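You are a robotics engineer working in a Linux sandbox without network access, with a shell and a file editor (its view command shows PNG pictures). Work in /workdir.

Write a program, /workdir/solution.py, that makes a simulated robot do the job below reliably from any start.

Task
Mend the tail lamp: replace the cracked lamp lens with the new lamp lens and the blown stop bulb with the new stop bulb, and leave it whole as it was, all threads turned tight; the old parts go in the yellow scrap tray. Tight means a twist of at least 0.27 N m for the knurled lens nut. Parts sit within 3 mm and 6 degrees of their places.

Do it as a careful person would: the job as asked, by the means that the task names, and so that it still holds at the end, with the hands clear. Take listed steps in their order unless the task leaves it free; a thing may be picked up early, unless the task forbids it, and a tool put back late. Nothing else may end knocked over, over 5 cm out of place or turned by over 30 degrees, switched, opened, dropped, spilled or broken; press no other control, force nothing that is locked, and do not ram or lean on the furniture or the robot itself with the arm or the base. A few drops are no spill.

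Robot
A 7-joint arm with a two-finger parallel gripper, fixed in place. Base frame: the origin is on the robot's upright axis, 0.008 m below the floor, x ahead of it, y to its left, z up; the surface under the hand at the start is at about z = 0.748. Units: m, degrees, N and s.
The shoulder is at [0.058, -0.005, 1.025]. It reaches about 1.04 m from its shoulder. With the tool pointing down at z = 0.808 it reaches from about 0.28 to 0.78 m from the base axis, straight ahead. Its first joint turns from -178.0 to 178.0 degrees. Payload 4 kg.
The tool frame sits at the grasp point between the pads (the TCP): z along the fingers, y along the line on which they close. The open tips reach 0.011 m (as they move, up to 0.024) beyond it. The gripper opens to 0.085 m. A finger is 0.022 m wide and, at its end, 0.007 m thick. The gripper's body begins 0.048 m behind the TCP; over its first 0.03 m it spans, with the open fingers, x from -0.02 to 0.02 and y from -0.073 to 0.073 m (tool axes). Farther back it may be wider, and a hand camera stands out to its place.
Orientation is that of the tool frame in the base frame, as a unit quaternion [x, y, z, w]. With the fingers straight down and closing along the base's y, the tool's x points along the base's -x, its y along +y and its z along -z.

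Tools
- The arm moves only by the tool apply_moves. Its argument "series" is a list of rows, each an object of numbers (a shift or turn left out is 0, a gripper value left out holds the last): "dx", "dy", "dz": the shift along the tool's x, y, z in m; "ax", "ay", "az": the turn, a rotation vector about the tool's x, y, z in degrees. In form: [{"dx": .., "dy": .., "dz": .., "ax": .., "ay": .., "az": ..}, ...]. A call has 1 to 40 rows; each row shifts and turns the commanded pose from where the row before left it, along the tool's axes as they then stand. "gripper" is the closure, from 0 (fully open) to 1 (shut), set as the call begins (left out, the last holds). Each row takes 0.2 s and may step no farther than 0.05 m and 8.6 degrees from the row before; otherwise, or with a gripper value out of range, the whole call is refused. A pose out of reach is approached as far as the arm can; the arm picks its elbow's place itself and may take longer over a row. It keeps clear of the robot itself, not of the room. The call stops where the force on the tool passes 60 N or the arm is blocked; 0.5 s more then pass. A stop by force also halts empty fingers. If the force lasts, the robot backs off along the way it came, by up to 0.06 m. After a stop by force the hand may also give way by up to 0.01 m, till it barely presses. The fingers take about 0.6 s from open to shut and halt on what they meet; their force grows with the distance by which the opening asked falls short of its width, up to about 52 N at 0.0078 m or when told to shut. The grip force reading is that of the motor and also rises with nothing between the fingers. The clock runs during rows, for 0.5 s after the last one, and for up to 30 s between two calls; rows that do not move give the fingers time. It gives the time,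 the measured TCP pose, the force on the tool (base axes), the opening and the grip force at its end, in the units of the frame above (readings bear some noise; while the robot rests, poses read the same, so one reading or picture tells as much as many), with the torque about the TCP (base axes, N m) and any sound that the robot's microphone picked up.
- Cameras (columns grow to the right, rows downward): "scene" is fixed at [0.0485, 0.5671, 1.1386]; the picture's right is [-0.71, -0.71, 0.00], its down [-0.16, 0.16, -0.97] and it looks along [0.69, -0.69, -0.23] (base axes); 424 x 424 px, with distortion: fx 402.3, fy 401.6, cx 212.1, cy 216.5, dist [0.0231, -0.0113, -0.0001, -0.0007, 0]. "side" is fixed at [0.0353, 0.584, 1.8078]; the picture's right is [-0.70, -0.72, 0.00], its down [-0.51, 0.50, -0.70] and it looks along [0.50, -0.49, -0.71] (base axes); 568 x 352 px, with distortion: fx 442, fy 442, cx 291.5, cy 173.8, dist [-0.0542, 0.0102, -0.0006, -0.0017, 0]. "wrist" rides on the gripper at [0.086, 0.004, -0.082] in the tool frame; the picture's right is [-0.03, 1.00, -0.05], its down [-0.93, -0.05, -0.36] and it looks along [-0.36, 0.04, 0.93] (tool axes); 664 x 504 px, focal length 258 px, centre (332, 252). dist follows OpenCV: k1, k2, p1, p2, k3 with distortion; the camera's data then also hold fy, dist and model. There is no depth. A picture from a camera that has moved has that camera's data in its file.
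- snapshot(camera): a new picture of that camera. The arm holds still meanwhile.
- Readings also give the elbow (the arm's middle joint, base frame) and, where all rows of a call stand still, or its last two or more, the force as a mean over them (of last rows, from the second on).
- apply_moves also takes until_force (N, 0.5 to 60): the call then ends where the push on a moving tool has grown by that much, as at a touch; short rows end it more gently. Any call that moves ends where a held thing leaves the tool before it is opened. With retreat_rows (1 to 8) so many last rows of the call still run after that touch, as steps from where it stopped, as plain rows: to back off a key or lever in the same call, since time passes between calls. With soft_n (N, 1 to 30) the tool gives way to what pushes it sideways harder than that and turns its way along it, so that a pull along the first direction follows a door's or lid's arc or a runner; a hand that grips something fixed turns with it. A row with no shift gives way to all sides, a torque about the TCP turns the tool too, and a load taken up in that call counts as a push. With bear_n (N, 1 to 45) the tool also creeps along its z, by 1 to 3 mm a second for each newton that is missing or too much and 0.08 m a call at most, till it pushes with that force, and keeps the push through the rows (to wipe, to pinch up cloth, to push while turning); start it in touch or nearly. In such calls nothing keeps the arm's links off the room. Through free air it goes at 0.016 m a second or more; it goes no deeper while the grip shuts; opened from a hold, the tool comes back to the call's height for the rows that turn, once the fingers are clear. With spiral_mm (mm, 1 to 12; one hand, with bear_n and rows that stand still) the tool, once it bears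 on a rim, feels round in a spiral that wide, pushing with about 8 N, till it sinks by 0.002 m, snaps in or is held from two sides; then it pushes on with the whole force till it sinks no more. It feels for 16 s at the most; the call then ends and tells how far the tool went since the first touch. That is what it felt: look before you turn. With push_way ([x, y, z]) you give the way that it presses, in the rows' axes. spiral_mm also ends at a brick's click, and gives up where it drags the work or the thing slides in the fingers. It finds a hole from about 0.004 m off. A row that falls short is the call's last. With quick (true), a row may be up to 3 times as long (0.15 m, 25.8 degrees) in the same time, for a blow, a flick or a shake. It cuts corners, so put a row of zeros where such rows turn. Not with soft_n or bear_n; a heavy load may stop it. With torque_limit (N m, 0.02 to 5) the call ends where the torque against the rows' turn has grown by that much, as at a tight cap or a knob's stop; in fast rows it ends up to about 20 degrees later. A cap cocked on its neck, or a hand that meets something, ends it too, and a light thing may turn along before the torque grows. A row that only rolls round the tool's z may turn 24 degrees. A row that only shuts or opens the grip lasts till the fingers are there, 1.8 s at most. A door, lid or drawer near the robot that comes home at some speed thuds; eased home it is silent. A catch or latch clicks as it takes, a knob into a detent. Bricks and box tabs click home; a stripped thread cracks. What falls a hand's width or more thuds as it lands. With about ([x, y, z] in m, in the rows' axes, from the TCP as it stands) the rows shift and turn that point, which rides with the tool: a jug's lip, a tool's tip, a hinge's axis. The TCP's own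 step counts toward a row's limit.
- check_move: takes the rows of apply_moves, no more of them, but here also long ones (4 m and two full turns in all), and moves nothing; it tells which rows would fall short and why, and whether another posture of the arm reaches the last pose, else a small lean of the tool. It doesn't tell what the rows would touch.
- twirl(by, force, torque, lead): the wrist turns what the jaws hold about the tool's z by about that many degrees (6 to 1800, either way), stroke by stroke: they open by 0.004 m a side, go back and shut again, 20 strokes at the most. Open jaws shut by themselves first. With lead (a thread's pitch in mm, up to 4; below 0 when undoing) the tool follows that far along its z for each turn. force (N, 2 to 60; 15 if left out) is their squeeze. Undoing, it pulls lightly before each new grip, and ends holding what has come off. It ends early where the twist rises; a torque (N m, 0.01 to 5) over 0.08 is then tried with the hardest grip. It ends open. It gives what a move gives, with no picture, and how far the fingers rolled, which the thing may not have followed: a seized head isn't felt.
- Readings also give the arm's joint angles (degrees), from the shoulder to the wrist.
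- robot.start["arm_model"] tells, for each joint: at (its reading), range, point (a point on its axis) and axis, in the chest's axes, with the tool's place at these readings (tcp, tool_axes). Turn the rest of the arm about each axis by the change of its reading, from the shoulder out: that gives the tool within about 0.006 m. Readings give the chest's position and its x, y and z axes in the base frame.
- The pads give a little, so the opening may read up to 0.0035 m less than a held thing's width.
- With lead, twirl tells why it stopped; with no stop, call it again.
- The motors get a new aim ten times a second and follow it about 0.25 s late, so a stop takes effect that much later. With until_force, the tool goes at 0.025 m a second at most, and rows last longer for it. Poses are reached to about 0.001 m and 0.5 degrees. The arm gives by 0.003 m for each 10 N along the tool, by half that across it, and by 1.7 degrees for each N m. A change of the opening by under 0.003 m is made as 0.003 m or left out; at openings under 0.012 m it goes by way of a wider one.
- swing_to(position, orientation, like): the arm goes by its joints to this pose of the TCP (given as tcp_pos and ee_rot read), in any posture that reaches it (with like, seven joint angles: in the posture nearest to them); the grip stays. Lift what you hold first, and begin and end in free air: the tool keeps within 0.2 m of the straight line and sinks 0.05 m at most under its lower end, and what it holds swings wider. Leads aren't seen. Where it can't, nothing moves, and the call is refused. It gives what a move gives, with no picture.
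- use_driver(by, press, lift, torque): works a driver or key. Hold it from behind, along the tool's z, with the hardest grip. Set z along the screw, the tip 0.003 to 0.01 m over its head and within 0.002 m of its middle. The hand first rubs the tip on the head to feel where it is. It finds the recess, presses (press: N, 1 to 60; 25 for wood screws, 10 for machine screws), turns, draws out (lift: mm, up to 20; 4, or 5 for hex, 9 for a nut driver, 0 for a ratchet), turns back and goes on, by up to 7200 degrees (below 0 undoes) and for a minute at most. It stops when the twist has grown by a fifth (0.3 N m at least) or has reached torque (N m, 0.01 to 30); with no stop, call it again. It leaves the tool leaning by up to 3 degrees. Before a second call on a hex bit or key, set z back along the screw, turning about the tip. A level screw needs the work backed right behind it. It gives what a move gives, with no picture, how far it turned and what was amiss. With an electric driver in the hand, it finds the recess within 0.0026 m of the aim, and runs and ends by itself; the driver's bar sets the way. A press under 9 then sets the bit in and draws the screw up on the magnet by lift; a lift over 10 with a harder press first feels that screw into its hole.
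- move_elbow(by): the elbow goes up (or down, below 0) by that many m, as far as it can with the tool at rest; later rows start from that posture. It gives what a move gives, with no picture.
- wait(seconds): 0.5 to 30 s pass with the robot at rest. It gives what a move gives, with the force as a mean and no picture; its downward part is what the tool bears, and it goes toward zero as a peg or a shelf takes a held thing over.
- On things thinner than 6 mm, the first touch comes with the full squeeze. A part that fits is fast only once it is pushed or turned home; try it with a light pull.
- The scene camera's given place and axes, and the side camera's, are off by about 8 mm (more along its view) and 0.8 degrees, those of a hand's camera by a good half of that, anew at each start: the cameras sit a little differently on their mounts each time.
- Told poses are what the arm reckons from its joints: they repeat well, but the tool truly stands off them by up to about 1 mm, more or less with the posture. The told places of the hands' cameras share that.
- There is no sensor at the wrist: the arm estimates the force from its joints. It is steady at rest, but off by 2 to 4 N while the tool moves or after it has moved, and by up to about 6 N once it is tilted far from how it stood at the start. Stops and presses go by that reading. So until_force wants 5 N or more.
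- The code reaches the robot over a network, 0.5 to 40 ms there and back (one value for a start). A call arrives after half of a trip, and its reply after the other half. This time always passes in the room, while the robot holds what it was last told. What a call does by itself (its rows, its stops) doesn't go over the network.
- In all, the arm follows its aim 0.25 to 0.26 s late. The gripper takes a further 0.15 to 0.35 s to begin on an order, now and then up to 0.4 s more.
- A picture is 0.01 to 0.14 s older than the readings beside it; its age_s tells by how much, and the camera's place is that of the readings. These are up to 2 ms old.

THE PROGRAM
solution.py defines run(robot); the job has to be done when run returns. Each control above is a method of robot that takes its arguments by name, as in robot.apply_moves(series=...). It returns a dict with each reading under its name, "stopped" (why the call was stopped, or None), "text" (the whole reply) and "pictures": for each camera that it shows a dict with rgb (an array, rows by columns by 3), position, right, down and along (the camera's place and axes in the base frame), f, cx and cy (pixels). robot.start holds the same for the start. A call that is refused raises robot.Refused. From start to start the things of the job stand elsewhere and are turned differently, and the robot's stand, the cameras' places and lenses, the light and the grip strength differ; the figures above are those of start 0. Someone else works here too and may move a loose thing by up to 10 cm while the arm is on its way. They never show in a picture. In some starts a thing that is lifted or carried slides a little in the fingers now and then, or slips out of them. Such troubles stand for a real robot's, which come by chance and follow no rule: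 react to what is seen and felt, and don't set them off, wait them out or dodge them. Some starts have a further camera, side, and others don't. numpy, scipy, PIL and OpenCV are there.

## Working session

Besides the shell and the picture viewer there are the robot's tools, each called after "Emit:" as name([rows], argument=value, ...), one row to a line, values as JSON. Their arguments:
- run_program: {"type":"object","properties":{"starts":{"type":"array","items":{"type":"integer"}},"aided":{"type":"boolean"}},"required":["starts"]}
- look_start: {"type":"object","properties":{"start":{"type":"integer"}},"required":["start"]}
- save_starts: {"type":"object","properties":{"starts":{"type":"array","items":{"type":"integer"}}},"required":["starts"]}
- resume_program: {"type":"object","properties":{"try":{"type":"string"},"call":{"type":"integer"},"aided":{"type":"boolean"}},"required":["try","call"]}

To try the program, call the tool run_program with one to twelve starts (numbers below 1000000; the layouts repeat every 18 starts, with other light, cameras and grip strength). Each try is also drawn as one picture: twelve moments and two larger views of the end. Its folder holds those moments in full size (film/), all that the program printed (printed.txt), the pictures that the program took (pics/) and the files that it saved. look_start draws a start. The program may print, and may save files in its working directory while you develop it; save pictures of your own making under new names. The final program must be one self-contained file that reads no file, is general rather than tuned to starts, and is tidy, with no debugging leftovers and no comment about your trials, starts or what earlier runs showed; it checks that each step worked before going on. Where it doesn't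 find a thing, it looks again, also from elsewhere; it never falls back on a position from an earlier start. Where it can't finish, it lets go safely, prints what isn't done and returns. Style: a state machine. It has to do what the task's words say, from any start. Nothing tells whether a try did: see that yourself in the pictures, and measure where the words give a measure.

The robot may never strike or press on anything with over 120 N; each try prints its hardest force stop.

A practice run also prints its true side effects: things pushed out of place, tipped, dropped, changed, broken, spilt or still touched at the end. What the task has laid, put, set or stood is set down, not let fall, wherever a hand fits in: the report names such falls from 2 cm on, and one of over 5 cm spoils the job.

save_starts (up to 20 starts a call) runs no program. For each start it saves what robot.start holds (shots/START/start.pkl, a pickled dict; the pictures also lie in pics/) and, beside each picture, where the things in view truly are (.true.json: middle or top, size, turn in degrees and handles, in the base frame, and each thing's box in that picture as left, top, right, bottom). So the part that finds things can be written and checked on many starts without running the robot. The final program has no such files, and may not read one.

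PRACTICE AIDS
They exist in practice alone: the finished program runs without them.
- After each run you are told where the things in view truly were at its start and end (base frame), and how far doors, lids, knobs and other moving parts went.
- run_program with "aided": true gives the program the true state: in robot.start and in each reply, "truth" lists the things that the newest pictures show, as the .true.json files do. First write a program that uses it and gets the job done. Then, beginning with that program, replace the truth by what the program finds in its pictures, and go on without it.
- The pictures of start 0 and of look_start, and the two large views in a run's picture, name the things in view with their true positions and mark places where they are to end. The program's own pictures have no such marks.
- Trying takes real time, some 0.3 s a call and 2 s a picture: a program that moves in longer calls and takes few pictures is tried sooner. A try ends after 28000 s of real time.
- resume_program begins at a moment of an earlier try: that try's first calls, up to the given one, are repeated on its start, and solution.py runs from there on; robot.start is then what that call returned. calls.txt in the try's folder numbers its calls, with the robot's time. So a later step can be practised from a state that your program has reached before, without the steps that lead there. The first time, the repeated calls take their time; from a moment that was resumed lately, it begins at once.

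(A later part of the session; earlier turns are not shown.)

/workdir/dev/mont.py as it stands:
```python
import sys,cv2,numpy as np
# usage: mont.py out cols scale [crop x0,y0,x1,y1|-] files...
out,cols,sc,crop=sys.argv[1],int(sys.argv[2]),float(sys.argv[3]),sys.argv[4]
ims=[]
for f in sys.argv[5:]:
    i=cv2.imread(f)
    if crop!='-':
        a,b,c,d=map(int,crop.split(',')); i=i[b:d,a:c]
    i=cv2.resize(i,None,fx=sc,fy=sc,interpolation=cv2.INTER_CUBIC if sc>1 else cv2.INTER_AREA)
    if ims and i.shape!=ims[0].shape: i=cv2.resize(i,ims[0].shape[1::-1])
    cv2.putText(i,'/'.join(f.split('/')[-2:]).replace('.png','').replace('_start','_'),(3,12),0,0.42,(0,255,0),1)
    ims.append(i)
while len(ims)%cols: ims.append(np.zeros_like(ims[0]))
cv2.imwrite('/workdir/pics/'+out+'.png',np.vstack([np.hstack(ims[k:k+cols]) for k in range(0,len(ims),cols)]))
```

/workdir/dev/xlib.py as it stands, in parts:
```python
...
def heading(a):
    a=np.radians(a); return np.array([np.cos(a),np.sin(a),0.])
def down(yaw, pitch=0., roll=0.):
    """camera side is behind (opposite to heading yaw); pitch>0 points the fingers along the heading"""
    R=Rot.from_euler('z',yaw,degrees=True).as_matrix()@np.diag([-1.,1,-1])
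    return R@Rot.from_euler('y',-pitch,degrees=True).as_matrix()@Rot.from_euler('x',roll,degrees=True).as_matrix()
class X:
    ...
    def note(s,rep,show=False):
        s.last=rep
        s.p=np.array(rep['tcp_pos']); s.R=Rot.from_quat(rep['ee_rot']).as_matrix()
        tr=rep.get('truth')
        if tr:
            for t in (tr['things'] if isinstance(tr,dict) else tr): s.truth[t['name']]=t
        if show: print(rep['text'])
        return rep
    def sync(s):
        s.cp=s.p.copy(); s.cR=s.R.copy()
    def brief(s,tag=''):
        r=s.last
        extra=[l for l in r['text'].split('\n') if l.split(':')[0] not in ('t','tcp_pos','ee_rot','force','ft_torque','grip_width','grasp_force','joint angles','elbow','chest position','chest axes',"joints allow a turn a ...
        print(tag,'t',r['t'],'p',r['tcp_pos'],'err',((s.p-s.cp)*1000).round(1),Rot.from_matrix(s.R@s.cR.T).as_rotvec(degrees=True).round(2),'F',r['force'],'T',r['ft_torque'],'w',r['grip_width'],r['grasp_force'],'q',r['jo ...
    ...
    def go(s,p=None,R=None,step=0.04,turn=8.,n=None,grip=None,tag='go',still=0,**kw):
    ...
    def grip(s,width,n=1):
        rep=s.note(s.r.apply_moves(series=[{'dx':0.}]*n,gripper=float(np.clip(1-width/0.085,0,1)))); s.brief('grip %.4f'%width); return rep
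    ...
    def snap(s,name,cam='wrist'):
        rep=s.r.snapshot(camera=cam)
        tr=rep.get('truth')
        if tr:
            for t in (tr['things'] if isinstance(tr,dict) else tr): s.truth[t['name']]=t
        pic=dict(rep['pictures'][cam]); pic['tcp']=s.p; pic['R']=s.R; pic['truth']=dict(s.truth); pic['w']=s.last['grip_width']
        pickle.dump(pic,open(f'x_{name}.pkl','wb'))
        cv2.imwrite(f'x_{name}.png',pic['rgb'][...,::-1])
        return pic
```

```bash
cd /workdir; cat > dev/e10.py <<'E'
def run(robot):
    x=X(robot)
    T=x.truth
    yaw=14; top=0.831; table=0.748
    f=heading(yaw); l=heading(yaw+90); c=np.array([0.7131,-0.0028,0]); s=c+0.034*l
    def roll(a,dz=0,per=24,**kw):
        n=int(np.ceil(abs(a)/per))
        rep=x.note(robot.apply_moves(series=[{'az':a/n,'dz':dz/n}]*n,**kw))
        x.cR=x.cR@Rot.from_euler('z',a,degrees=True).as_matrix(); x.cp=x.cp+x.cR[:,2]*dz
        x.brief('roll %g'%a)
        if rep['stopped'] or kw.get('bear_n'): x.sync()
        return rep
    def show():
        x.snap('n'); t=T['knurled lens nut']; print(t['centre'],t['yaw'],t['tilt'])
    x.go(c+0.88*Z,down(yaw-90))
    x.grip(0)
    roll(-45)
    x.go(c+0.86*Z,step=0.001,until_force=5); show()
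    x.go(x.cp-0.002*Z)
    for k in range(9):
        for j in range(3):
            r=roll(100,0.001*100/360,torque_limit=0.3)
            if r['stopped']: break
        show()
        if r['stopped']: break
        x.grip(0.034)
        roll(-300)
        x.grip(0)
E
cat dev/xlib.py dev/e10.py > solution.py
```

```text
(no output)
```

Emit:
resume_program(try="009_start0", call=194, aided=true)

```text
start 0: the program ran to its end; ended at 506 s after 50 calls; force stops 0; side effects: lamp nut is still touched; picture: runs/012_start0/film.png
truly, at the start (base frame, m): new lamp lens middle [0.73, 0.198, 0.773], turned 142.0 degrees; new stop bulb middle [0.535, -0.002, 0.759], turned -139.0 degrees; knurled lens nut middle [0.713, -0.003, 0.84], turned -76.0 degrees; cracked lamp lens middle [0.713, -0.003, 0.806], turned -76.0 degrees; yellow scrap tray top [0.796, -0.263, 0.753], turned -80.0 degrees; bulb holder block middle [0.62, 0.277, 0.772], turned -122.0 degrees
truly, at the end (base frame, m): new lamp lens middle [0.713, -0.003, 0.806], turned -76.0 degrees; new stop bulb middle [0.705, 0.03, 0.807], turned 89.0 degrees; amber flasher bulb middle [0.722, -0.036, 0.806], turned -76.0 degrees; knurled lens nut middle [0.713, -0.003, 0.84], turned 45.0 degrees; cracked lamp lens middle [0.56, -0.299, 0.773], turned -80.0 degrees; blown stop bulb middle [0.765, -0.22, 0.772], turned -61.0 degrees; yellow scrap tray top [0.796, -0.263, 0.753], turned -80.0 degrees; leaflet middle [0.941, 0.146, 0.88], turned -76.0 degrees; yellow scrap tray middle [0.796, -0.263, 0.764], turned -80.0 degrees; bulb holder block middle [0.62, 0.277, 0.772], turned -122.0 degrees
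.6, 0.4] T [-0.13, -0.15, 0.05] w 0.0227 51.5 q [18.2, 63.5, 55.9, 51.1, -48.4, 83.8, -28.5] []
roll 100 t 480.0 p [0.7135, -0.0024, 0.8584] err [-0.2  0.3 -3.3] [-0.03 -0.11  0.29] F [0.9, 2.1, 0.5] T [0.04, -0.12, 0.09] w 0.0227 51.9 q [21.1, 68.1, 70.5, 51.1, -61.0, 89.6, -124.8] []
[0.713, -0.003, 0.841] 74.0 0
grip 0.0340 t 481.5 p [0.713, -0.0031, 0.8586] err [-0.7 -0.4 -3.1] [-0.03 -0.11  0.18] F [-0.5, 1.2, 0.6] T [-0.28, -0.08, 0.09] w 0.0339 0.0 q [21.2, 68.0, 70.5, 51.3, -60.9, 89.5, -124.6] ['mean force: [0.53, 1.63, 0.22]']
roll -300 t 486.7 p [0.7131, -0.0042, 0.8591] err [-0.6 -1.5 -2.6] [-0.17 -0.19  0.36] F [-0.3, 1.4, 1.4] T [-0.16, -0.04, 0.12] w 0.0339 0.1 q [-17.0, 65.7, -54.5, 48.5, 48.5, 82.9, 128.4] []
grip 0.0000 t 487.8 p [0.7138, -0.0028, 0.858] err [ 0.1 -0.1 -3.7] [ 0.05 -0.25  0.5 ] F [2.3, 2.3, 1.5] T [-0.02, 0.04, 0.13] w 0.0227 51.8 q [-16.9, 65.8, -54.4, 48.5, 48.4, 82.7, 128.5] ['mean force: [1.63, 2.01, 1.39]']
roll 100 t 489.6 p [0.7124, -0.0031, 0.8576] err [-1.3 -0.4 -3.9] [ 0.07 -0.06  0.13] F [-1.1, -0.1, 0.5] T [0.25, -0.24, 0.08] w 0.0227 51.3 q [4.7, 56.8, 13.8, 50.2, -12.0, 74.3, 55.3] []
roll 100 t 491.7 p [0.7126, -0.0019, 0.8573] err [-1.1  0.8 -3.9] [ 0.07 -0.16  0.43] F [-1.0, 2.9, 1.1] T [-0.11, -0.2, 0.04] w 0.0227 51.7 q [18.3, 63.5, 55.7, 51.4, -48.3, 83.4, -28.3] []
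roll 100 t 496.0 p [0.7139, -0.0021, 0.8569] err [ 0.2  0.6 -4. ] [-0.   -0.22  0.65] F [2.2, 2.1, 1.0] T [0.16, -0.15, 0.03] w 0.0227 52.1 q [21.1, 68.0, 69.8, 51.3, -60.5, 89.1, -124.5] []
[0.713, -0.003, 0.84] 135.0 0
grip 0.0340 t 497.1 p [0.7126, -0.0039, 0.8571] err [-1.1 -1.2 -3.8] [-0.   -0.22  0.54] F [-0.3, 0.7, 0.7] T [-0.05, -0.06, 0.0] w 0.0336 0.1 q [21.1, 67.8, 69.8, 51.8, -60.4, 88.9, -124.2] ['mean force: [0.99, 1.44, 0.19]']
roll -300 t 502.3 p [0.7128, -0.0029, 0.8564] err [-0.9 -0.2 -4.5] [-0.06 -0.22  0.5 ] F [-1.3, 0.6, -0.2] T [-0.21, -0.26, 0.11] w 0.0336 0.1 q [-17.5, 66.6, -57.1, 48.8, 50.9, 83.4, 127.5] []
grip 0.0000 t 503.6 p [0.7131, -0.0025, 0.8567] err [-0.6  0.2 -4.2] [ 0.05 -0.25  0.61] F [1.8, 1.5, 0.3] T [-0.01, -0.11, 0.19] w 0.0227 51.9 q [-17.5, 66.6, -57.0, 48.7, 50.7, 83.3, 127.6] ['mean force: [0.52, 0.86, 0.08]']
roll 100 t 505.5 p [0.7123, -0.0042, 0.8559] err [-1.4 -1.5 -4.7] [ 0.25  0.13 13.78] F [-1.2, 0.2, 1.0] T [-0.31, -0.12, -0.14] w 0.0227 51.5 q [0.1, 56.8, 1.8, 49.7, -1.8, 73.8, 64.0] ['stopped in row 5: the torque grew by the amount asked; the commanded p']
[0.713, -0.003, 0.84] 45.0 0
```

```bash
cd /workdir/runs/012*; sed -e 's/\] \[[^]]*\] F/] F/' -e "s/'mean force[^']*'//" printed.txt | grep -v ^grip | head -24;  tail -1 calls.txt
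```

```text
go t 409.5 p [0.7124, -0.0032, 0.8806] err [-0.7 -0.4  0.6] F [-0.6, 1.1, 0.1] T [-0.26, -0.19, 0.23] w 0.0227 25.8 q [1.0, 55.3, 4.1, 48.2, -3.6, 76.4, 106.1] []
roll -45 t 411.8 p [0.7127, -0.0043, 0.8803] err [-0.4 -1.5  0.3] F [-1.5, 0.5, 0.8] T [-0.05, -0.22, 0.03] w 0.0227 49.9 q [-10.0, 58.6, -28.8, 46.8, 24.8, 79.3, 137.9] []
go t 415.9 p [0.7137, -0.0027, 0.8679] err [0.6 0.1 7.9] F [0.1, 0.5, 0.9] T [0.05, -0.16, 0.11] w 0.0227 49.7 q [-10.0, 59.3, -28.6, 47.8, 24.9, 77.6, 137.7] ['stopped in row 18: the force on the tool changed by as much as was ask']
[0.713, -0.003, 0.845] 134.0 0
go t 416.6 p [0.7137, -0.0027, 0.8679] err [0. 0. 2.] F [0.8, 1.2, 3.5] T [0.05, -0.11, 0.11] w 0.0227 49.9 q [-10.1, 59.2, -28.6, 47.9, 24.9, 77.5, 137.7] []
roll 100 t 418.6 p [0.7125, -0.0031, 0.8676] err [-1.2 -0.4  2. ] F [-1.2, 2.1, 4.3] T [-0.09, -0.05, 0.15] w 0.0227 50.4 q [13.8, 59.4, 40.9, 50.1, -35.1, 80.1, 66.0] []
roll 100 t 420.8 p [0.7127, -0.0019, 0.867] err [-1.   0.8  1.7] F [-2.3, 2.3, 3.2] T [0.04, -0.12, 0.01] w 0.0227 50.4 q [18.7, 63.8, 58.8, 50.5, -50.5, 85.7, -28.2] []
roll 100 t 423.8 p [0.7137, -0.0023, 0.867] err [0.  0.4 1.9] F [0.7, 1.6, 4.2] T [0.08, -0.08, 0.19] w 0.0227 49.7 q [21.1, 68.3, 72.6, 50.4, -62.6, 91.4, -124.4] []
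[0.713, -0.003, 0.844] -165.0 0
roll -300 t 430.1 p [0.7128, -0.004, 0.864] err [-0.9 -1.3 -1.1] F [-0.9, 0.1, 1.6] T [-0.06, -0.06, 0.16] w 0.0339 0.0 q [-17.8, 66.8, -59.4, 48.2, 52.8, 85.0, 126.9] []
roll 100 t 433.0 p [0.7128, -0.0027, 0.8638] err [-0.9 -0.  -1. ] F [2.1, 2.8, 1.2] T [0.1, -0.1, 0.2] w 0.0227 51.4 q [2.6, 56.1, 8.1, 49.9, -7.2, 74.3, 52.8] []
roll 100 t 435.0 p [0.7129, -0.0023, 0.8634] err [-0.8  0.4 -1.1] F [-1.4, 2.9, 0.9] T [0.02, -0.13, 0.06] w 0.0227 51.7 q [17.7, 62.8, 54.6, 50.8, -47.1, 83.7, -29.5] []
roll 100 t 437.3 p [0.7133, -0.0024, 0.8631] err [-0.4  0.3 -1.1] F [1.8, 2.4, 0.4] T [-0.13, 0.06, 0.15] w 0.0227 52.0 q [20.7, 67.3, 69.0, 50.7, -59.6, 89.5, -125.2] []
[0.713, -0.003, 0.843] -106.0 0
roll -300 t 443.9 p [0.7131, -0.0042, 0.8627] err [-0.6 -1.5 -1.5] F [-1.0, 0.8, -0.2] T [-0.17, -0.12, 0.06] w 0.0339 0.0 q [-16.9, 65.6, -54.5, 47.9, 48.3, 83.5, 128.6] []
roll 100 t 447.3 p [0.7127, -0.0028, 0.8622] err [-1.  -0.1 -1.8] F [-2.0, 1.3, 1.4] T [0.0, -0.06, 0.08] w 0.0227 51.6 q [4.6, 56.7, 13.6, 49.4, -11.7, 75.2, 55.0] []
roll 100 t 449.4 p [0.7125, -0.0019, 0.8619] err [-1.2  0.8 -1.8] F [-1.6, 1.9, 1.7] T [-0.03, -0.16, -0.04] w 0.0227 51.4 q [16.7, 61.8, 50.2, 50.9, -43.3, 82.1, -30.4] []
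roll 100 t 451.6 p [0.7137, -0.0022, 0.8617] err [ 0.   0.5 -1.7] F [0.8, 2.5, 0.9] T [0.02, -0.12, 0.15] w 0.0227 51.7 q [20.0, 66.0, 64.8, 50.9, -55.9, 87.4, -126.3] []
[0.713, -0.003, 0.842] -46.0 0
roll -300 t 457.9 p [0.713, -0.0032, 0.8614] err [-0.7 -0.5 -2. ] F [0.4, 0.2, 0.3] T [0.02, -0.09, 0.16] w 0.0339 0.1 q [-15.7, 64.1, -49.0, 48.0, 43.3, 81.7, 130.5] []
roll 100 t 461.1 p [0.7129, -0.0027, 0.861] err [-0.8 -0.  -2.1] F [-3.1, 2.4, 1.5] T [0.02, -0.22, 0.07] w 0.0227 51.9 q [6.9, 57.0, 20.1, 50.0, -17.4, 75.4, 57.8] []
roll 100 t 463.4 p [0.7129, -0.0023, 0.8607] err [-0.8  0.4 -2.1] F [-1.8, 3.6, 1.0] T [-0.12, -0.23, 0.05] w 0.0227 51.9 q [16.2, 61.4, 48.2, 50.9, -41.6, 81.3, -31.3] []
roll 100 t 465.6 p [0.7133, -0.0024, 0.8605] err [-0.4  0.3 -2.1] F [0.4, 1.4, 1.7] T [0.07, -0.15, 0.01] w 0.0227 51.6 q [19.9, 65.6, 63.5, 51.2, -54.8, 86.6, -126.7] []
[0.713, -0.003, 0.842] 14.0 0
244 505.5 s snapshot
```

```bash
cd /workdir; python3 - <<'E'
s=open('dev/e10.py').read()
s=s[:s.index("    x.go(c+0.88*Z,down")]+'''
    for k in range(4): roll(-8,per=8)
    show()
    for k in range(26):
        roll(4)
        if k%5==4: show()
    show()
    for k in range(8): roll(-2)
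    show()
'''
open('dev/e11.py','w').write(s)
import pickle,numpy as np,json
for k in range(0,38):
    st=pickle.load(open(f'shots/{k}/start.pkl','rb')); P=st['pictures']
    t=[t for t in json.load(open(f'shots/{k}/pics/000_scene.true.json'))['things'] if 'nut' in t['name']][0]
    a=np.radians(t['yaw']+90); R=np.array([[np.cos(a),np.sin(a)],[-np.sin(a),np.cos(a)]])
    f=lambda p:(R@(np.array(p)[:2]-t['centre'][:2])).round(2)
    print(k,'sh',f([0.06,0]),'scene',f(P['scene']['position']),P['scene']['position'][2].round(2),'side',f(P['side']['position']),P['side']['position'][2].round(2),'tcp',f(st['tcp_pos']))
E
cat dev/xlib.py dev/e11.py > solution.py
```

```text
0 sh [-0.63  0.16] scene [-0.51  0.71] 1.14 side [-0.52  0.73] 1.81 tcp [-0.22  0.2 ]
1 sh [-0.59  0.11] scene [-0.6   0.64] 1.15 side [0.25 0.51] 1.65 tcp [-0.2   0.26]
2 sh [-0.67  0.08] scene [-0.68  0.58] 1.1 side [0.2  0.34] 1.6 tcp [-0.36  0.25]
3 sh [-0.64 -0.  ] scene [-0.64  0.65] 1.11 side [-0.33  0.46] 1.63 tcp [-0.34  0.34]
4 sh [-0.63  0.21] scene [-0.24  0.76] 1.24 side [0.28 0.48] 1.51 tcp [-0.24  0.31]
5 sh [-0.63  0.1 ] scene [-0.53  0.71] 1.22 side [-0.23 -0.5 ] 1.65 tcp [-0.29  0.39]
6 sh [-0.62  0.2 ] scene [-0.64  0.68] 1.12 side [0.26 0.55] 1.58 tcp [-0.32  0.36]
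7 sh [-0.61  0.17] scene [-0.54  0.55] 1.06 side [-0.35 -0.48] 1.57 tcp [-0.31 -0.13]
8 sh [-0.65  0.14] scene [-0.57  0.67] 1.09 side [-0.39  0.89] 1.64 tcp [-0.25  0.24]
9 sh [-0.63  0.08] scene [-0.57  0.81] 1.09 side [-0.87  0.79] 1.62 tcp [-0.25 -0.02]
10 sh [-0.61  0.14] scene [-0.56  0.98] 1.17 side [-0.21  0.45] 1.58 tcp [-0.23  0.12]
11 sh [-0.64  0.06] scene [-0.57  0.72] 1.08 side [0.26 0.53] 1.44 tcp [-0.33  0.32]
12 sh [-0.59  0.19] scene [-0.55  0.62] 1.1 side [-0.25  0.39] 1.62 tcp [-0.27 -0.1 ]
13 sh [-0.66  0.21] scene [-0.48  0.67] 1.21 side [-0.85  0.91] 2.02 tcp [-0.47 -0.22]
14 sh [-0.66  0.15] scene [-0.42  0.86] 1.13 side [-0.22  0.58] 1.66 tcp [-0.31  0.41]
15 sh [-0.6   0.09] scene [-0.08  0.87] 1.23 side [-0.33 -0.39] 1.66 tcp [-0.18  0.27]
16 sh [-0.65 -0.08] scene [-0.31  0.82] 1.22 side [-0.56 -0.45] 1.51 tcp [-0.34  0.14]
17 sh [-0.65  0.07] scene [-0.23  0.7 ] 1.25 side [-0.71  0.63] 1.67 tcp [-0.24  0.11]
18 sh [-0.63  0.16] scene [-0.51  0.69] 1.21 side [-0.82  1.19] 1.73 tcp [-0.4  -0.18]
19 sh [-0.59  0.11] scene [-0.66  0.99] 1.4 side [-0.48  0.43] 1.6 tcp [-0.29 -0.17]
20 sh [-0.67  0.08] scene [-0.84  0.8 ] 1.28 side [0.28 0.25] 1.57 tcp [-0.23  0.19]
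21 sh [-0.64 -0.  ] scene [-0.36  0.76] 1.09 side [-0.64  0.49] 1.87 tcp [-0.25  0.08]
22 sh [-0.63  0.21] scene [-0.68  0.94] 1.36 side [0.21 0.88] 1.67 tcp [-0.24  0.16]
23 sh [-0.63  0.1 ] scene [-0.7   0.49] 1.3 side [-0.36 -0.48] 1.61 tcp [-0.24  0.01]
24 sh [-0.62  0.2 ] scene [-0.41  0.66] 1.22 side [-0.61  0.55] 1.83 tcp [-0.34 -0.09]
25 sh [-0.61  0.17] scene [-0.62  0.57] 1.06 side [-0.69  0.66] 1.66 tcp [-0.41 -0.21]
26 sh [-0.65  0.14] scene [-0.91  0.79] 1.32 side [-0.45 -0.48] 1.62 tcp [-0.32 -0.09]
27 sh [-0.63  0.08] scene [-0.75  1.06] 1.3 side [-0.54  0.8 ] 1.85 tcp [-0.2  -0.13]
28 sh [-0.61  0.14] scene [-0.72  0.89] 1.21 side [-0.36  0.79] 1.72 tcp [-0.23  0.28]
29 sh [-0.64  0.06] scene [-0.45  0.75] 1.13 side [-0.56  0.67] 1.84 tcp [-0.24 -0.01]
30 sh [-0.59  0.19] scene [-0.58  1.01] 1.24 side [0.07 0.67] 1.35 tcp [-0.17  0.3 ]
31 sh [-0.66  0.21] scene [-0.47  0.62] 1.16 side [-0.46  0.68] 1.76 tcp [-0.16  0.16]
32 sh [-0.66  0.15] scene [-0.28  1.02] 1.4 side [-0.58 -0.47] 1.44 tcp [-0.23  0.2 ]
33 sh [-0.6   0.09] scene [-0.25  0.86] 1.18 side [-0.37 -0.43] 1.62 tcp [-0.23  0.25]
34 sh [-0.65 -0.08] scene [-0.61  1.04] 1.27 side [-0.33 -0.39] 1.65 tcp [-0.22  0.  ]
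35 sh [-0.65  0.07] scene [-0.88  0.7 ] 1.4 side [-0.26  0.58] 1.46 tcp [-0.35 -0.2 ]
36 sh [-0.63  0.16] scene [-0.74  0.95] 1.3 side [-0.47  0.6 ] 1.93 tcp [-0.31 -0.21]
37 sh [-0.59  0.11] scene [-0.68  1.03] 1.15 side [-0.23 -0.47] 1.67 tcp [-0.19  0.14]
```

Emit:
resume_program(try="012_start0", call=244, aided=true)

```text
start 0: the program ran to its end; ended at 534 s after 46 calls; force stops 0; side effects: lamp nut is still touched; picture: runs/013_start0/film.png
truly, at the start (base frame, m): new lamp lens middle [0.73, 0.198, 0.773], turned 142.0 degrees; new stop bulb middle [0.535, -0.002, 0.759], turned -139.0 degrees; knurled lens nut middle [0.713, -0.003, 0.84], turned -76.0 degrees; cracked lamp lens middle [0.713, -0.003, 0.806], turned -76.0 degrees; yellow scrap tray top [0.796, -0.263, 0.753], turned -80.0 degrees; bulb holder block middle [0.62, 0.277, 0.772], turned -122.0 degrees
truly, at the end (base frame, m): new lamp lens middle [0.713, -0.003, 0.806], turned -76.0 degrees; knurled lens nut middle [0.713, -0.003, 0.84], turned 47.0 degrees; cracked lamp lens middle [0.56, -0.299, 0.773], turned -80.0 degrees; blown stop bulb middle [0.765, -0.22, 0.772], turned -61.0 degrees; yellow scrap tray top [0.796, -0.263, 0.753], turned -80.0 degrees; leaflet middle [0.941, 0.146, 0.88], turned -76.0 degrees; yellow scrap tray middle [0.796, -0.263, 0.764], turned -80.0 degrees; bulb holder block middle [0.62, 0.277, 0.772], turned -122.0 degrees
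]
roll 4 t 525.7 p [0.7128, -0.0026, 0.8559] err [ 0.4  1.7 -0.1] [-0.02  0.08  0.76] F [-1.0, -0.2, -2.5] T [-0.09, 0.02, 0.2] w 0.0232 51.8 q [4.0, 57.0, 11.9, 49.8, -10.5, 74.4, 12.8] []
roll 4 t 526.4 p [0.713, -0.0026, 0.8559] err [ 0.6  1.7 -0.1] [ 0.11 -0.16  0.86] F [-0.6, 0.5, -1.4] T [-0.28, -0.13, 0.22] w 0.0227 51.6 q [4.2, 56.8, 12.6, 50.2, -11.2, 74.0, 9.4] []
roll 4 t 527.1 p [0.713, -0.0025, 0.856] err [0.6 1.8 0. ] [-0.   -0.17  0.96] F [-0.8, 0.5, -1.1] T [-0.26, -0.11, 0.25] w 0.0227 51.0 q [4.5, 56.9, 13.3, 50.1, -11.8, 74.2, 5.8] []
roll 4 t 527.8 p [0.713, -0.0025, 0.8561] err [0.6 1.8 0.1] [ 0.01 -0.06  1.64] F [-0.4, 0.6, -1.0] T [-0.22, -0.1, 0.44] w 0.0232 52.1 q [4.7, 57.0, 14.0, 50.0, -12.3, 74.4, 2.7] []
[0.713, -0.003, 0.84] 45.0 0
roll 4 t 528.5 p [0.713, -0.0025, 0.856] err [0.6 1.8 0. ] [0.03 0.04 1.4 ] F [-1.5, -0.7, -1.1] T [-0.1, -0.06, 0.3] w 0.0232 51.9 q [5.0, 57.1, 14.8, 49.9, -13.0, 74.6, -1.3] []
[0.713, -0.003, 0.84] 45.0 0
roll -2 t 529.3 p [0.713, -0.0025, 0.856] err [0.6 1.8 0. ] [-0.11 -0.06  0.09] F [-1.1, 1.5, -1.8] T [-0.33, -0.09, -0.15] w 0.0232 51.9 q [4.9, 57.1, 14.6, 49.8, -12.9, 74.7, -0.7] []
roll -2 t 530.0 p [0.7131, -0.0026, 0.8559] err [ 0.7  1.7 -0.1] [ 0.12 -0.06  0.49] F [-0.9, 0.5, -1.6] T [-0.07, -0.2, -0.07] w 0.0232 51.8 q [4.7, 57.0, 14.1, 50.0, -12.5, 74.4, 1.6] []
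roll -2 t 530.7 p [0.7132, -0.0025, 0.856] err [0.8 1.8 0. ] [0.01 0.06 0.22] F [-1.4, -0.1, -2.3] T [-0.04, -0.2, -0.01] w 0.0232 52.6 q [4.6, 57.1, 13.7, 49.8, -12.1, 74.6, 3.1] []
roll -2 t 531.4 p [0.7131, -0.0026, 0.8561] err [0.7 1.7 0.1] [ 0.11 -0.17  0.16] F [-1.0, 0.2, -1.5] T [-0.09, -0.14, -0.01] w 0.0227 51.8 q [4.4, 56.8, 13.3, 50.2, -11.9, 74.0, 5.0] []
roll -2 t 532.1 p [0.7132, -0.0025, 0.8561] err [0.8 1.8 0.1] [-0.01 -0.05 -0.12] F [-0.3, 0.3, -1.2] T [-0.14, -0.02, -0.14] w 0.0227 51.8 q [4.3, 56.9, 12.9, 50.0, -11.5, 74.2, 6.5] []
roll -2 t 532.9 p [0.7133, -0.0025, 0.8561] err [0.9 1.8 0.1] [-0.01 -0.04 -0.17] F [-1.8, 0.6, -0.3] T [-0.07, -0.1, -0.29] w 0.0227 51.9 q [4.2, 57.0, 12.6, 49.8, -11.1, 74.4, 8.2] []
roll -2 t 533.6 p [0.7134, -0.0027, 0.8562] err [1.  1.6 0.2] [-0.13 -0.04 -0.33] F [-1.2, 0.8, 0.7] T [-0.05, -0.06, -0.24] w 0.0232 51.9 q [4.1, 57.0, 12.2, 49.6, -10.7, 74.4, 9.8] []
roll -2 t 534.4 p [0.7134, -0.0027, 0.8563] err [1.  1.6 0.3] [ 0.1  -0.14 -0.04] F [2.2, 2.4, 0.9] T [-0.24, -0.12, -0.39] w 0.0232 52.0 q [3.7, 56.9, 11.6, 49.8, -10.4, 74.3, 12.0] []
[0.713, -0.003, 0.84] 47.0 0
```

```bash
cd /workdir/runs/013*; sed -e 's/ p \[.*\] \[\([^]]*\)\] F/ \1 F/' -e "s/'mean force[^']*'//" -e 's/ q \[[^]]*\]//' -e 's/ F \[[^]]*\]//' printed.txt ;  tail -1 calls.txt
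```

```text
roll -8 t 506.3  0.11 -0.17  0.14 T [-0.32, -0.03, -0.29] w 0.0232 52.1 []
roll -8 t 507.0 -0.06 -0.13  0.3  T [-0.32, -0.27, -0.09] w 0.0232 51.8 []
roll -8 t 507.7 -0.06  0.04  0.34 T [-0.36, -0.16, 0.01] w 0.0232 51.7 []
roll -8 t 508.4 -0.16 -0.19  0.61 T [-0.18, -0.17, -0.01] w 0.0232 51.7 []
[0.713, -0.003, 0.84] 76.0 0
roll 4 t 509.1  0.09 -0.12  1.04 T [-0.22, -0.18, 0.05] w 0.0232 52.1 []
roll 4 t 509.9  0.02 -0.04  0.99 T [-0.24, -0.16, 0.06] w 0.0232 51.9 []
roll 4 t 510.6 -0.06 -0.13  0.94 T [-0.14, -0.28, 0.12] w 0.0227 52.0 []
roll 4 t 511.3 -0.04  0.03  1.03 T [-0.17, -0.11, 0.2] w 0.0227 51.8 []
roll 4 t 512.0  0.02 -0.23  1.2  T [-0.18, -0.1, 0.24] w 0.0227 51.9 []
[0.713, -0.003, 0.84] 61.0 0
roll 4 t 512.7  0.21 -0.11  0.87 T [-0.18, -0.3, 0.38] w 0.0227 51.6 []
roll 4 t 514.2  0.21 -0.12  0.99 T [-0.06, -0.36, 0.35] w 0.0227 51.6 []
roll 4 t 515.6  0.22 -0.14  1.02 T [0.13, -0.13, 0.4] w 0.0227 51.8 []
roll 4 t 516.4  0.22 -0.16  1.42 T [-0.01, -0.27, 0.53] w 0.0232 51.6 []
roll 4 t 517.1  0.08 -0.12  1.63 T [-0.07, -0.3, 0.52] w 0.0232 51.5 []
[0.713, -0.003, 0.84] 46.0 0
roll 4 t 517.8  0.08 -0.13  1.22 T [-0.08, 0.0, 0.4] w 0.0232 51.9 []
roll 4 t 518.5  0.08 -0.14  0.96 T [-0.13, -0.09, 0.34] w 0.0237 52.2 []
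roll 4 t 519.2  0.09 -0.15  1.22 T [-0.01, -0.28, 0.28] w 0.0237 51.5 []
roll 4 t 519.9 -0.05 -0.09  0.68 T [-0.06, -0.28, 0.24] w 0.0232 51.4 []
roll 4 t 520.6 -0.05 -0.1   0.59 T [-0.07, -0.33, 0.08] w 0.0232 51.6 []
[0.713, -0.003, 0.84] 46.0 0
roll 4 t 521.4 -0.07  0.    1.   T [-0.25, -0.11, 0.3] w 0.0227 51.7 []
roll 4 t 522.1  0.08 -0.09  1.3  T [-0.03, -0.25, 0.49] w 0.0232 51.9 []
roll 4 t 522.8 -0.01 -0.23  1.19 T [-0.24, 0.02, 0.46] w 0.0232 51.4 []
roll 4 t 523.5 -0.02 -0.13  1.23 T [0.14, -0.1, 0.3] w 0.0237 51.8 []
roll 4 t 524.2 -0.02 -0.14  1.05 T [-0.13, 0.08, 0.31] w 0.0237 51.8 []
[0.713, -0.003, 0.84] 46.0 0
roll 4 t 525.0 -0.14 -0.04  0.79 T [-0.21, 0.09, 0.25] w 0.0237 51.6 []
roll 4 t 525.7 -0.02  0.08  0.76 T [-0.09, 0.02, 0.2] w 0.0232 51.8 []
roll 4 t 526.4  0.11 -0.16  0.86 T [-0.28, -0.13, 0.22] w 0.0227 51.6 []
roll 4 t 527.1 -0.   -0.17  0.96 T [-0.26, -0.11, 0.25] w 0.0227 51.0 []
roll 4 t 527.8  0.01 -0.06  1.64 T [-0.22, -0.1, 0.44] w 0.0232 52.1 []
[0.713, -0.003, 0.84] 45.0 0
roll 4 t 528.5 0.03 0.04 1.4  T [-0.1, -0.06, 0.3] w 0.0232 51.9 []
[0.713, -0.003, 0.84] 45.0 0
roll -2 t 529.3 -0.11 -0.06  0.09 T [-0.33, -0.09, -0.15] w 0.0232 51.9 []
roll -2 t 530.0  0.12 -0.06  0.49 T [-0.07, -0.2, -0.07] w 0.0232 51.8 []
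roll -2 t 530.7 0.01 0.06 0.22 T [-0.04, -0.2, -0.01] w 0.0232 52.6 []
roll -2 t 531.4  0.11 -0.17  0.16 T [-0.09, -0.14, -0.01] w 0.0227 51.8 []
roll -2 t 532.1 -0.01 -0.05 -0.12 T [-0.14, -0.02, -0.14] w 0.0227 51.8 []
roll -2 t 532.9 -0.01 -0.04 -0.17 T [-0.07, -0.1, -0.29] w 0.0227 51.9 []
roll -2 t 533.6 -0.13 -0.04 -0.33 T [-0.05, -0.06, -0.24] w 0.0232 51.9 []
roll -2 t 534.4  0.1  -0.14 -0.04 T [-0.24, -0.12, -0.39] w 0.0232 52.0 []
[0.713, -0.003, 0.84] 47.0 0
290 534.4 s snapshot
```

```bash
mkdir -p /workdir/src; cd /workdir
cat > src/10_geom.py <<'E'
"""Mend the tail lamp: new stop bulb, new lens, nut tight, old parts in the scrap tray.

Things are found by fitting their outlines to the edges in the hand camera's pictures. The fit of
the lamp, seen from several sides, also corrects the camera's mount and gives the table's height and
the size of the parts. The job itself is a state machine (class Job); every state checks its result.
Units are metres, degrees and newtons.
"""
import itertools

import cv2
import numpy as np
from scipy import ndimage
from scipy.optimize import least_squares
from scipy.spatial.transform import Rotation

# ---------------------------------------------------------------------------------------- geometry

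X, Y, Z = np.eye(3)


def norm(v):
    return np.linalg.norm(v, axis=-1)


def unit(v):
    return v / np.maximum(norm(v), 1e-12)[..., None]


def wrap(angle):
    return (angle + 180.0) % 360.0 - 180.0


def heading(angle):
    return np.array([np.cos(np.radians(angle)), np.sin(np.radians(angle)), 0.0])


def bearing(v):
    return np.degrees(np.arctan2(v[1], v[0]))


def angle_between(a, b):
    return np.degrees(np.arctan2(norm(np.cross(a, b)), a @ b))


def turn(vector):
    """The rotation matrix of a rotation vector."""
    return cv2.Rodrigues(np.radians(np.asarray(vector, float)))[0]


def turn_vector(matrix):
    return Rotation.from_matrix(matrix).as_rotvec(degrees=True)


def swing(a, b):
    """The shortest rotation vector that takes direction a to direction b."""
    return unit(np.cross(a, b)) * angle_between(a, b)


class Pose:
    """A place p and axes R (as columns)."""

    def __init__(self, p=(0, 0, 0), R=np.eye(3)):
        self.p, self.R = np.array(p, float), np.array(R, float)
        self.x, self.y, self.z = self.R.T

    def __mul__(self, other):
        return Pose(self.at(other.p), self.R @ other.R)

    def inverse(self):
        return Pose(-self.p @ self.R, self.R.T)

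    def at(self, points):
        return np.asarray(points) @ self.R.T + self.p

    def local(self, points):
        return (np.asarray(points) - self.p) @ self.R

    def shifted(self, by):
        return Pose(self.p + by, self.R)

    def at_height(self, z):
        return Pose([*self.p[:2], z], self.R)

    def turned(self, vector, about=None):
        about = self.p if about is None else about
        return Pose(about + turn(vector) @ (self.p - about), turn(vector) @ self.R)


def pointing_down(way, pitch=0.0, roll=0.0):
    """Tool axes with the camera looking along the bearing `way`; pitch tips the fingers that way."""
    return turn(way * Z) @ np.diag([-1.0, 1.0, -1.0]) @ turn(-pitch * Y) @ turn(roll * X)


E
cat > src/20_arm.py <<'E'
# --------------------------------------------------------------------------------------------- arm

FULL_OPENING = 0.085


class Setback(Exception):
    """A step did not work out; its state may try again."""


class Dropped(Setback):
    """What the hand held has left it."""


def tip_reach(opening):
    """How far the finger tips stand beyond the TCP; they swing on 57.5 mm links."""
    return 0.011 - 0.044 + np.sqrt(0.0575 ** 2 - (opening / 2 - 0.0055) ** 2)


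class Arm:
    """Moves in the base frame, on top of the robot's relative rows."""

    def __init__(self, robot):
        self.robot = robot
        self.holding = False
        self.sounds = ""
        self.read(robot.start)
        model = robot.start["arm_model"]
        joints = np.array(model["point"])
        self.shoulder = np.array([*joints[0, :2], joints[1, 2]]) + robot.start["chest position"]
        self.upper = norm(joints[3] - joints[1])
        self.fore = norm(joints[5] - joints[3])
        self.hand = norm(model["tcp"] - joints[5])
        self.span = self.upper + self.fore - 0.010

    def read(self, reply):
        self.pose = Pose(reply["tcp_pos"], Rotation.from_quat(reply["ee_rot"]).as_matrix())
        self.force = np.array(reply.get("mean force", reply["force"]), float)
        self.twist = -float(np.dot(reply["ft_torque"], self.pose.z))
        self.opening = reply["grip_width"]
        self.squeeze = reply["grasp_force"]
        self.joints = np.array(reply["joint angles"], float)
        self.stopped = reply["stopped"]
        self.sounds += "".join(line for line in reply["text"].splitlines() if line.startswith("heard"))

    def posture(self, pose):
        """The joint angles for a tool pose, with the elbow up."""
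        v = pose.p - self.hand * pose.z - self.shoulder
        a, b, d = self.upper, self.fore, norm(v)
        bend = np.degrees(np.arccos(np.clip((d * d - a * a - b * b) / (2 * a * b), -1, 1)))
        lean = angle_between(Z, v) - np.degrees(np.arccos(np.clip((a * a + d * d - b * b) / (2 * a * d), -1, 1)))
        m = (turn(bearing(v) * Z) @ turn((lean + bend) * Y)).T @ pose.R
        return np.array([bearing(v), lean, 0.0, bend, -bearing(m[:, 2]), angle_between(Z, m[:, 2]),
                         wrap(180 - bearing([-m[2, 0], m[2, 1]]))])

    def ease(self, pose):
        """Degrees left to the nearest joint limit or straight wrist."""
        q = self.posture(pose)
        return min(140 - q[3], 150 - abs(q[4]), q[5] - 20, 113 - q[5], 168 - abs(q[6]))

    def lean_needed(self, pose):
        """The rotation vector that leans the tool just enough for the arm to reach its place."""
        out = pose.p - self.shoulder
        d = norm(out)
        widest = np.degrees(np.arccos(np.clip((d * d + self.hand ** 2 - self.span ** 2) / (2 * d * self.hand), -1, 1)))
        return unit(np.cross(pose.z, out)) * max(0.0, angle_between(pose.z, out) - widest)

    def within_reach(self, pose):
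        return pose.turned(self.lean_needed(pose))

    def path(self, goal, step):
        """Poses on a straight line to the goal, rolling the way round that the last joint allows."""
        start = self.pose
        tip = swing(start.z, goal.z)
        roll = bearing(((turn(tip) @ start.R).T @ goal.R)[:, 0])
        roll += 360 * np.round((self.joints[6] - self.posture(goal)[6] - roll) / 360)
        count = max(1, int(np.ceil(max(norm(goal.p - start.p) / step, np.hypot(norm(tip), roll) / 8.0))))
        while True:
            poses = [start] + [
                self.within_reach(Pose(start.p + s * (goal.p - start.p), turn(s * tip) @ start.R @ turn(s * roll * Z)))
                for s in np.arange(1, count + 1) / count]
            if all(norm(turn_vector(a.R.T @ b.R)) < 8.5 for a, b in itertools.pairwise(poses)):
                return poses
            count += 1

    def send(self, steps, **options):
        """Run rows given as (shift, turn) in the tool's axes; tells whether they were stopped."""
        rows = [dict(zip(("dx", "dy", "dz", "ax", "ay", "az"), map(float, (*shift, *by)))) for shift, by in steps]
        for first in range(0, len(rows), 40):
            self.read(self.robot.apply_moves(series=rows[first:first + 40], **options))
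            if self.stopped:
                break
        return bool(self.stopped)

    def move(self, goal, step=0.04, **options):
        steps = [a.inverse() * b for a, b in itertools.pairwise(self.path(goal, step))]
        return self.send([(s.p, turn_vector(s.R)) for s in steps], **options)

    def rest(self, rows=1, **options):
        self.send([(np.zeros(3), np.zeros(3))] * rows, **options)

    def grip(self, opening):
        self.rest(gripper=float(np.clip(1 - opening / FULL_OPENING, 0, 1)))

    def swing_to(self, goal):
        self.read(self.robot.swing_to(position=goal.p.tolist(), like=self.posture(goal).tolist(),
                                      orientation=Rotation.from_matrix(goal.R).as_quat().tolist()))


E
cat > dev/collect.py <<'E'
import pickle
np.set_printoptions(precision=4, suppress=True, linewidth=200)
def run(robot):
    arm=Arm(robot); T={t['name']:t for t in robot.start['truth']}
    def snap(name):
        rep=robot.snapshot(camera='wrist')
        for t in rep['truth']: T[t['name']]=t
        pic=dict(rep['pictures']['wrist']); rgb=pic.pop('rgb')
        pickle.dump(dict(pic=pic,p=arm.pose.p,R=arm.pose.R,w=arm.opening,truth=dict(T),keys=list(rep)),open(f'x_{name}.pkl','wb'))
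        cv2.imwrite(f'x_{name}.png',rgb[...,::-1])
    def go(g,tag=''):
        arm.move(g); g=arm.within_reach(g)
        print(tag,((arm.pose.p-g.p)*1000).round(1),turn_vector(arm.pose.R@g.R.T).round(1),arm.joints,arm.posture(g).round(),arm.stopped)
    nut=T['knurled lens nut']; c=np.array(nut['centre']); yaw=nut['yaw']+90; table=T['new lamp lens']['foot_top_z'][0]
    b=bearing(c-arm.shoulder)
    def over(b): return Pose(arm.shoulder*[1,1,0]+0.52*heading(b)+1.06*Z,pointing_down(b+180,-10))
    try:
        arm.swing_to(over(b)); print('swing',arm.joints,arm.posture(over(b)).round())
    except robot.Refused as e:
        print('refused',e); return
    snap('o0'); go(over(b+22)); snap('o1'); go(over(b-20)); snap('o2')
    mid=c*[1,1,0]+(table+0.04)*Z
    for k,(h,pitch,roll) in enumerate([(-40,-15,0),(-90,22,0),(180,-25,0),(90,22,0),(50,-15,0),(90,-25,0)]):
        R=pointing_down(yaw+h if abs(h)>60 else b+h,pitch,roll)
        p=mid-R@np.array([0.035,0,0.135])
        go(Pose(p,R),f'c{k}'); snap(f'c{k}')
    for name,tag,z,d in (('new lamp lens','l',0.05,0.11),('new stop bulb','b',0.012,0.13),('yellow scrap tray','t',0.02,0.17)):
        t=T[name]; q=np.array(t.get('centre',t.get('top'))); q[2]=table+z; bb=bearing(q-arm.shoulder)
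        for k,h in enumerate((120,240) if tag!='b' else (240,120)):
            R=pointing_down(bb+h); go(Pose(q-R@np.array([0.05,0,d]),R).at_height(max(q[2]+d,table+0.16)),tag); snap(f'{tag}{k}')
    print(T.get('leaflet'))
E
cat src/10_geom.py src/20_arm.py dev/collect.py > solution.py
```

```text
(no output)
```

Emit:
run_program(starts=[9,21], aided=true)

```text
start 9: the program ran to its end; ended at 51 s after 30 calls; force stops 0; side effects: none; picture: runs/014_start9/film.png
truly, at the start (base frame, m): new lamp lens middle [0.656, 0.369, 0.761], turned 42.0 degrees; new stop bulb middle [0.554, -0.021, 0.746], turned -166.0 degrees; knurled lens nut middle [0.7, -0.003, 0.828], turned -83.0 degrees; cracked lamp lens middle [0.7, -0.003, 0.793], turned -83.0 degrees; yellow scrap tray top [0.764, -0.287, 0.739], turned -76.0 degrees
truly, at the end (base frame, m): new lamp lens middle [0.656, 0.369, 0.761], turned 42.0 degrees; new stop bulb middle [0.554, -0.021, 0.746], turned -166.0 degrees; knurled lens nut middle [0.7, -0.003, 0.828], turned -83.0 degrees; cracked lamp lens middle [0.7, -0.003, 0.793], turned -83.0 degrees; yellow scrap tray top [0.764, -0.287, 0.739], turned -76.0 degrees; yellow scrap tray middle [0.764, -0.287, 0.75], turned -76.0 degrees; leaflet middle [0.934, 0.02, 0.877], turned -83.0 degrees
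swing [-0.8 21.8 -0.6 77.5  0.3 70.7  0. ] [-0. 22.  0. 78. -0. 71.  0.]
 [ 1.2 -1.   0. ] [-0.  -0.1 -0.1] [15.7 22.3 -8.8 77.   4.  70.9 -2.9] [22. 22.  0. 78.  0. 71.  0.] None
 [-0.3  0.6 -1.1] [0.2 0.1 0.1] [-15.3  21.6   7.8  78.   -3.6  70.7   2.9] [-20.  22.   0.  78.  -0.  71.   0.] None
c0 [ 0.2 -1.2  1.1] [ 0.  -0.1 -0.3] [-10.9  68.8 -21.6  18.3  11.3  95.3 142.2] [ -8.  68.   0.  19.  -9.  95. 146.] None
c1 [-0.2  0.5 -0.3] [-0.  -0.1  0.1] [11.2 52.3 -1.3 52.9 23.5 77.7 79.5] [12. 52.  0. 53. 22. 78. 80.] None
c2 [-0.5  0.5 -0.6] [0.1 0.1 0.1] [ -5.3  29.5  -1.6 107.  -12.2  19.4  21.8] [ -4.  29.   0. 107. -14.  19.  23.] None
c3 [ 0.6 -0.2  0.2] [-0.3 -0.2 -0.3] [ -6.9  58.5  15.9  40.3 -33.4  91.5 -65. ] [-12.  59.   0.  40. -21.  89. -70.] None
c4 [-0.5 -0.1  0.1] [0.4 0.2 0.2] [  13.7   68.2   34.5   20.3  -21.5   97.3 -130.6] [   9.   68.    0.   19.   10.   97. -137.] None
c5 [-0.1 -0.3  0.6] [-0.4 -0.1  0.2] [ 32.9  59.   36.9  52.5  -5.8  76.4 -92.6] [  19.   56.    0.   51.   25.   79. -109.] None
l [ 1.7  1.9 -0.1] [-0.  -0.1 -0.1] [ 39.2  60.6  14.5  34.8 -12.5  85.5 -59.4] [ 35.  60.   0.  36.  -0.  84. -64.] None
l [-0.  -1.3 -0.2] [-0.   0.2  0.2] [26.2 60.3 -6.1 35.4  5.2 84.6 62.1] [28. 60.  0. 36. -0. 84. 64.] None
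b [-2.4  0.7 -1. ] [ 0.3  0.  -0.4] [-6.9 30.5  1.6 95.2 -1.3 54.3 66.2] [-8. 31.  0. 95. -0. 55. 65.] None
b [-0.4  0.1 -0.2] [-0.1 -0.1 -0.1] [ 24.9  33.2  34.   95.7 -21.2  57.5 -46.2] [  3.  31.   0.  95.  -0.  55. -65.] None
t [0.8 0.8 0.4] [-0.1  0.2  0.1] [-14.2  66.2  32.8  18.5 -30.6  90.4 -57.8] [-19.  65.   0.  19.   0.  88. -63.] None
t [ 0.1 -0.5 -0.2] [-0.   0.1 -0. ] [-22.1  65.7  24.5  18.9 -22.9  89.4  67.7] [-26.  65.   0.  19.  -0.  88.  63.] None
{'name': 'leaflet', 'centre': [0.934, 0.02, 0.877], 'size': [0.45, 0.206, 0.284], 'yaw': -83.0, 'tilt': 0, 'foot_top_z': [0.735, 1.019]}

start 21: the program ran to its end; ended at 49 s after 30 calls; force stops 0; side effects: none; picture: runs/014_start21/film.png
truly, at the start (base frame, m): new lamp lens middle [0.811, 0.03, 0.755], turned -90.0 degrees; new stop bulb middle [0.534, -0.02, 0.74], turned -159.0 degrees; knurled lens nut middle [0.679, -0.151, 0.821], turned -104.0 degrees; cracked lamp lens middle [0.679, -0.151, 0.787], turned -104.0 degrees; yellow scrap tray top [0.618, -0.407, 0.735], turned -89.0 degrees; bulb holder block middle [0.655, 0.041, 0.754], turned -80.0 degrees
truly, at the end (base frame, m): new lamp lens middle [0.811, 0.03, 0.755], turned -90.0 degrees; new stop bulb middle [0.534, -0.02, 0.74], turned -159.0 degrees; knurled lens nut middle [0.679, -0.151, 0.821], turned -104.0 degrees; cracked lamp lens middle [0.679, -0.151, 0.787], turned -104.0 degrees; yellow scrap tray top [0.618, -0.407, 0.735], turned -89.0 degrees; yellow scrap tray middle [0.618, -0.407, 0.747], turned -89.0 degrees; leaflet middle [0.93, -0.287, 0.859], turned -97.0 degrees
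swing [-13.   21.7   1.5  77.6  -0.8  70.8   1.1] [-14.  22.   0.  78.  -0.  71.   0.]
 [ 1.   0.5 -0.6] [-0.6  0.1 -0.2] [ 4.4 22.3 -6.4 77.   3.5 71.1 -2.8] [ 8. 22.  0. 78. -0. 71.  0.] None
 [-0.2 -1.  -2.3] [ 0.6 -0.   0. ] [-27.4  22.   10.4  77.7  -5.1  71.    4.3] [-34.  22.   0.  78.  -0.  71.   0.] None
c0 [ 0.8 -0.3 -0.6] [-0.5 -0.1  0. ] [-23.8  69.  -19.6  18.9  10.   95.  142.6] [-21.  68.   0.  19.  -9.  95. 146.] None
c1 [0.1 0.4 0.5] [ 0.1 -0.1 -0.2] [-1.5 55.1  1.4 47.6 20.3 82.4 74.5] [-2. 55.  0. 48. 22. 83. 74.] None
c2 [-1.1 -0.9  0.5] [ 0.2 -0.   0. ] [-10.6  29.2   4.8 108.8  -9.   17.3   8.3] [-14.  29.   0. 108.   1.  17.  -1.] None
c3 [ 0.1  0.4 -1.2] [0.1 0.2 0.5] [-19.6  55.6  17.1  48.1 -35.1  86.  -68.2] [-26.  55.   0.  48. -22.  82. -74.] None
c4 [ 1.2 -0.9  0.5] [-0.4 -0.  -0.6] [   0.2   69.5   36.    18.4  -22.5   98.7 -131.9] [  -5.   68.    0.   19.   10.   97. -138.] None
c5 [0.  0.1 1.3] [ 0.5 -0.1  0.4] [ 16.2  63.   36.7  43.   -8.   84.2 -98.7] [   5.   61.    0.   42.   24.   86. -113.] None
l [-0.5  0.  -1.6] [-0.3 -0.   0. ] [  8.7  67.6  18.9  20.5 -17.4  88.5 -59.9] [  6.  68.   0.  19.  -0.  88. -63.] None
l [-0.1 -0.2 -0.1] [ 0.2 -0.   0. ] [-0.4 67.7  6.2 19.5 -6.1 88.4 64.9] [-1. 68.  0. 19.  0. 88. 63.] None
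b [-0.7  0.6  1.3] [-0.1 -0.1  0.1] [-1.9 28.7  8.9 99.4 -5.4 52.3 70.5] [-8. 29.  0. 99. -0. 52. 66.] None
b [ 0.8  0.8 -0.8] [-0.2  0.3 -0.4] [ 30.6  33.5  41.7  99.8 -25.6  56.9 -42.1] [  3.  29.   0.  99.  -0.  52. -66.] None
t [ 1.5 -0.  -1.5] [ 0.1 -0.1  0.2] [-20.9  60.1  42.7  37.8 -36.1  90.2 -50.4] [-32.  57.   0.  37.  -0.  86. -64.] None
t [ 0.1 -0.1  0.2] [-0.1  0.1 -0.1] [-33.1  57.7  23.8  37.7 -19.9  87.1  71.3] [-40.  57.   0.  37.  -0.  86.  64.] None
{'name': 'leaflet', 'centre': [0.93, -0.287, 0.859], 'size': [0.409, 0.187, 0.258], 'yaw': -97.0, 'tilt': 0, 'foot_top_z': [0.73, 0.988]}
```

```bash
cd /workdir; head -1 runs/01[45]*/printed.txt; head -1 runs/01[45]*/calls.txt
```

```text
==> runs/014_start21/printed.txt <==
swing [-13.   21.7   1.5  77.6  -0.8  70.8   1.1] [-14.  22.   0.  78.  -0.  71.   0.]

==> runs/014_start9/printed.txt <==
swing [-0.8 21.8 -0.6 77.5  0.3 70.7  0. ] [-0. 22.  0. 78. -0. 71.  0.]
==> runs/014_start21/calls.txt <==
1 7.7 s swing_to

==> runs/014_start9/calls.txt <==
1 7.1 s swing_to
```

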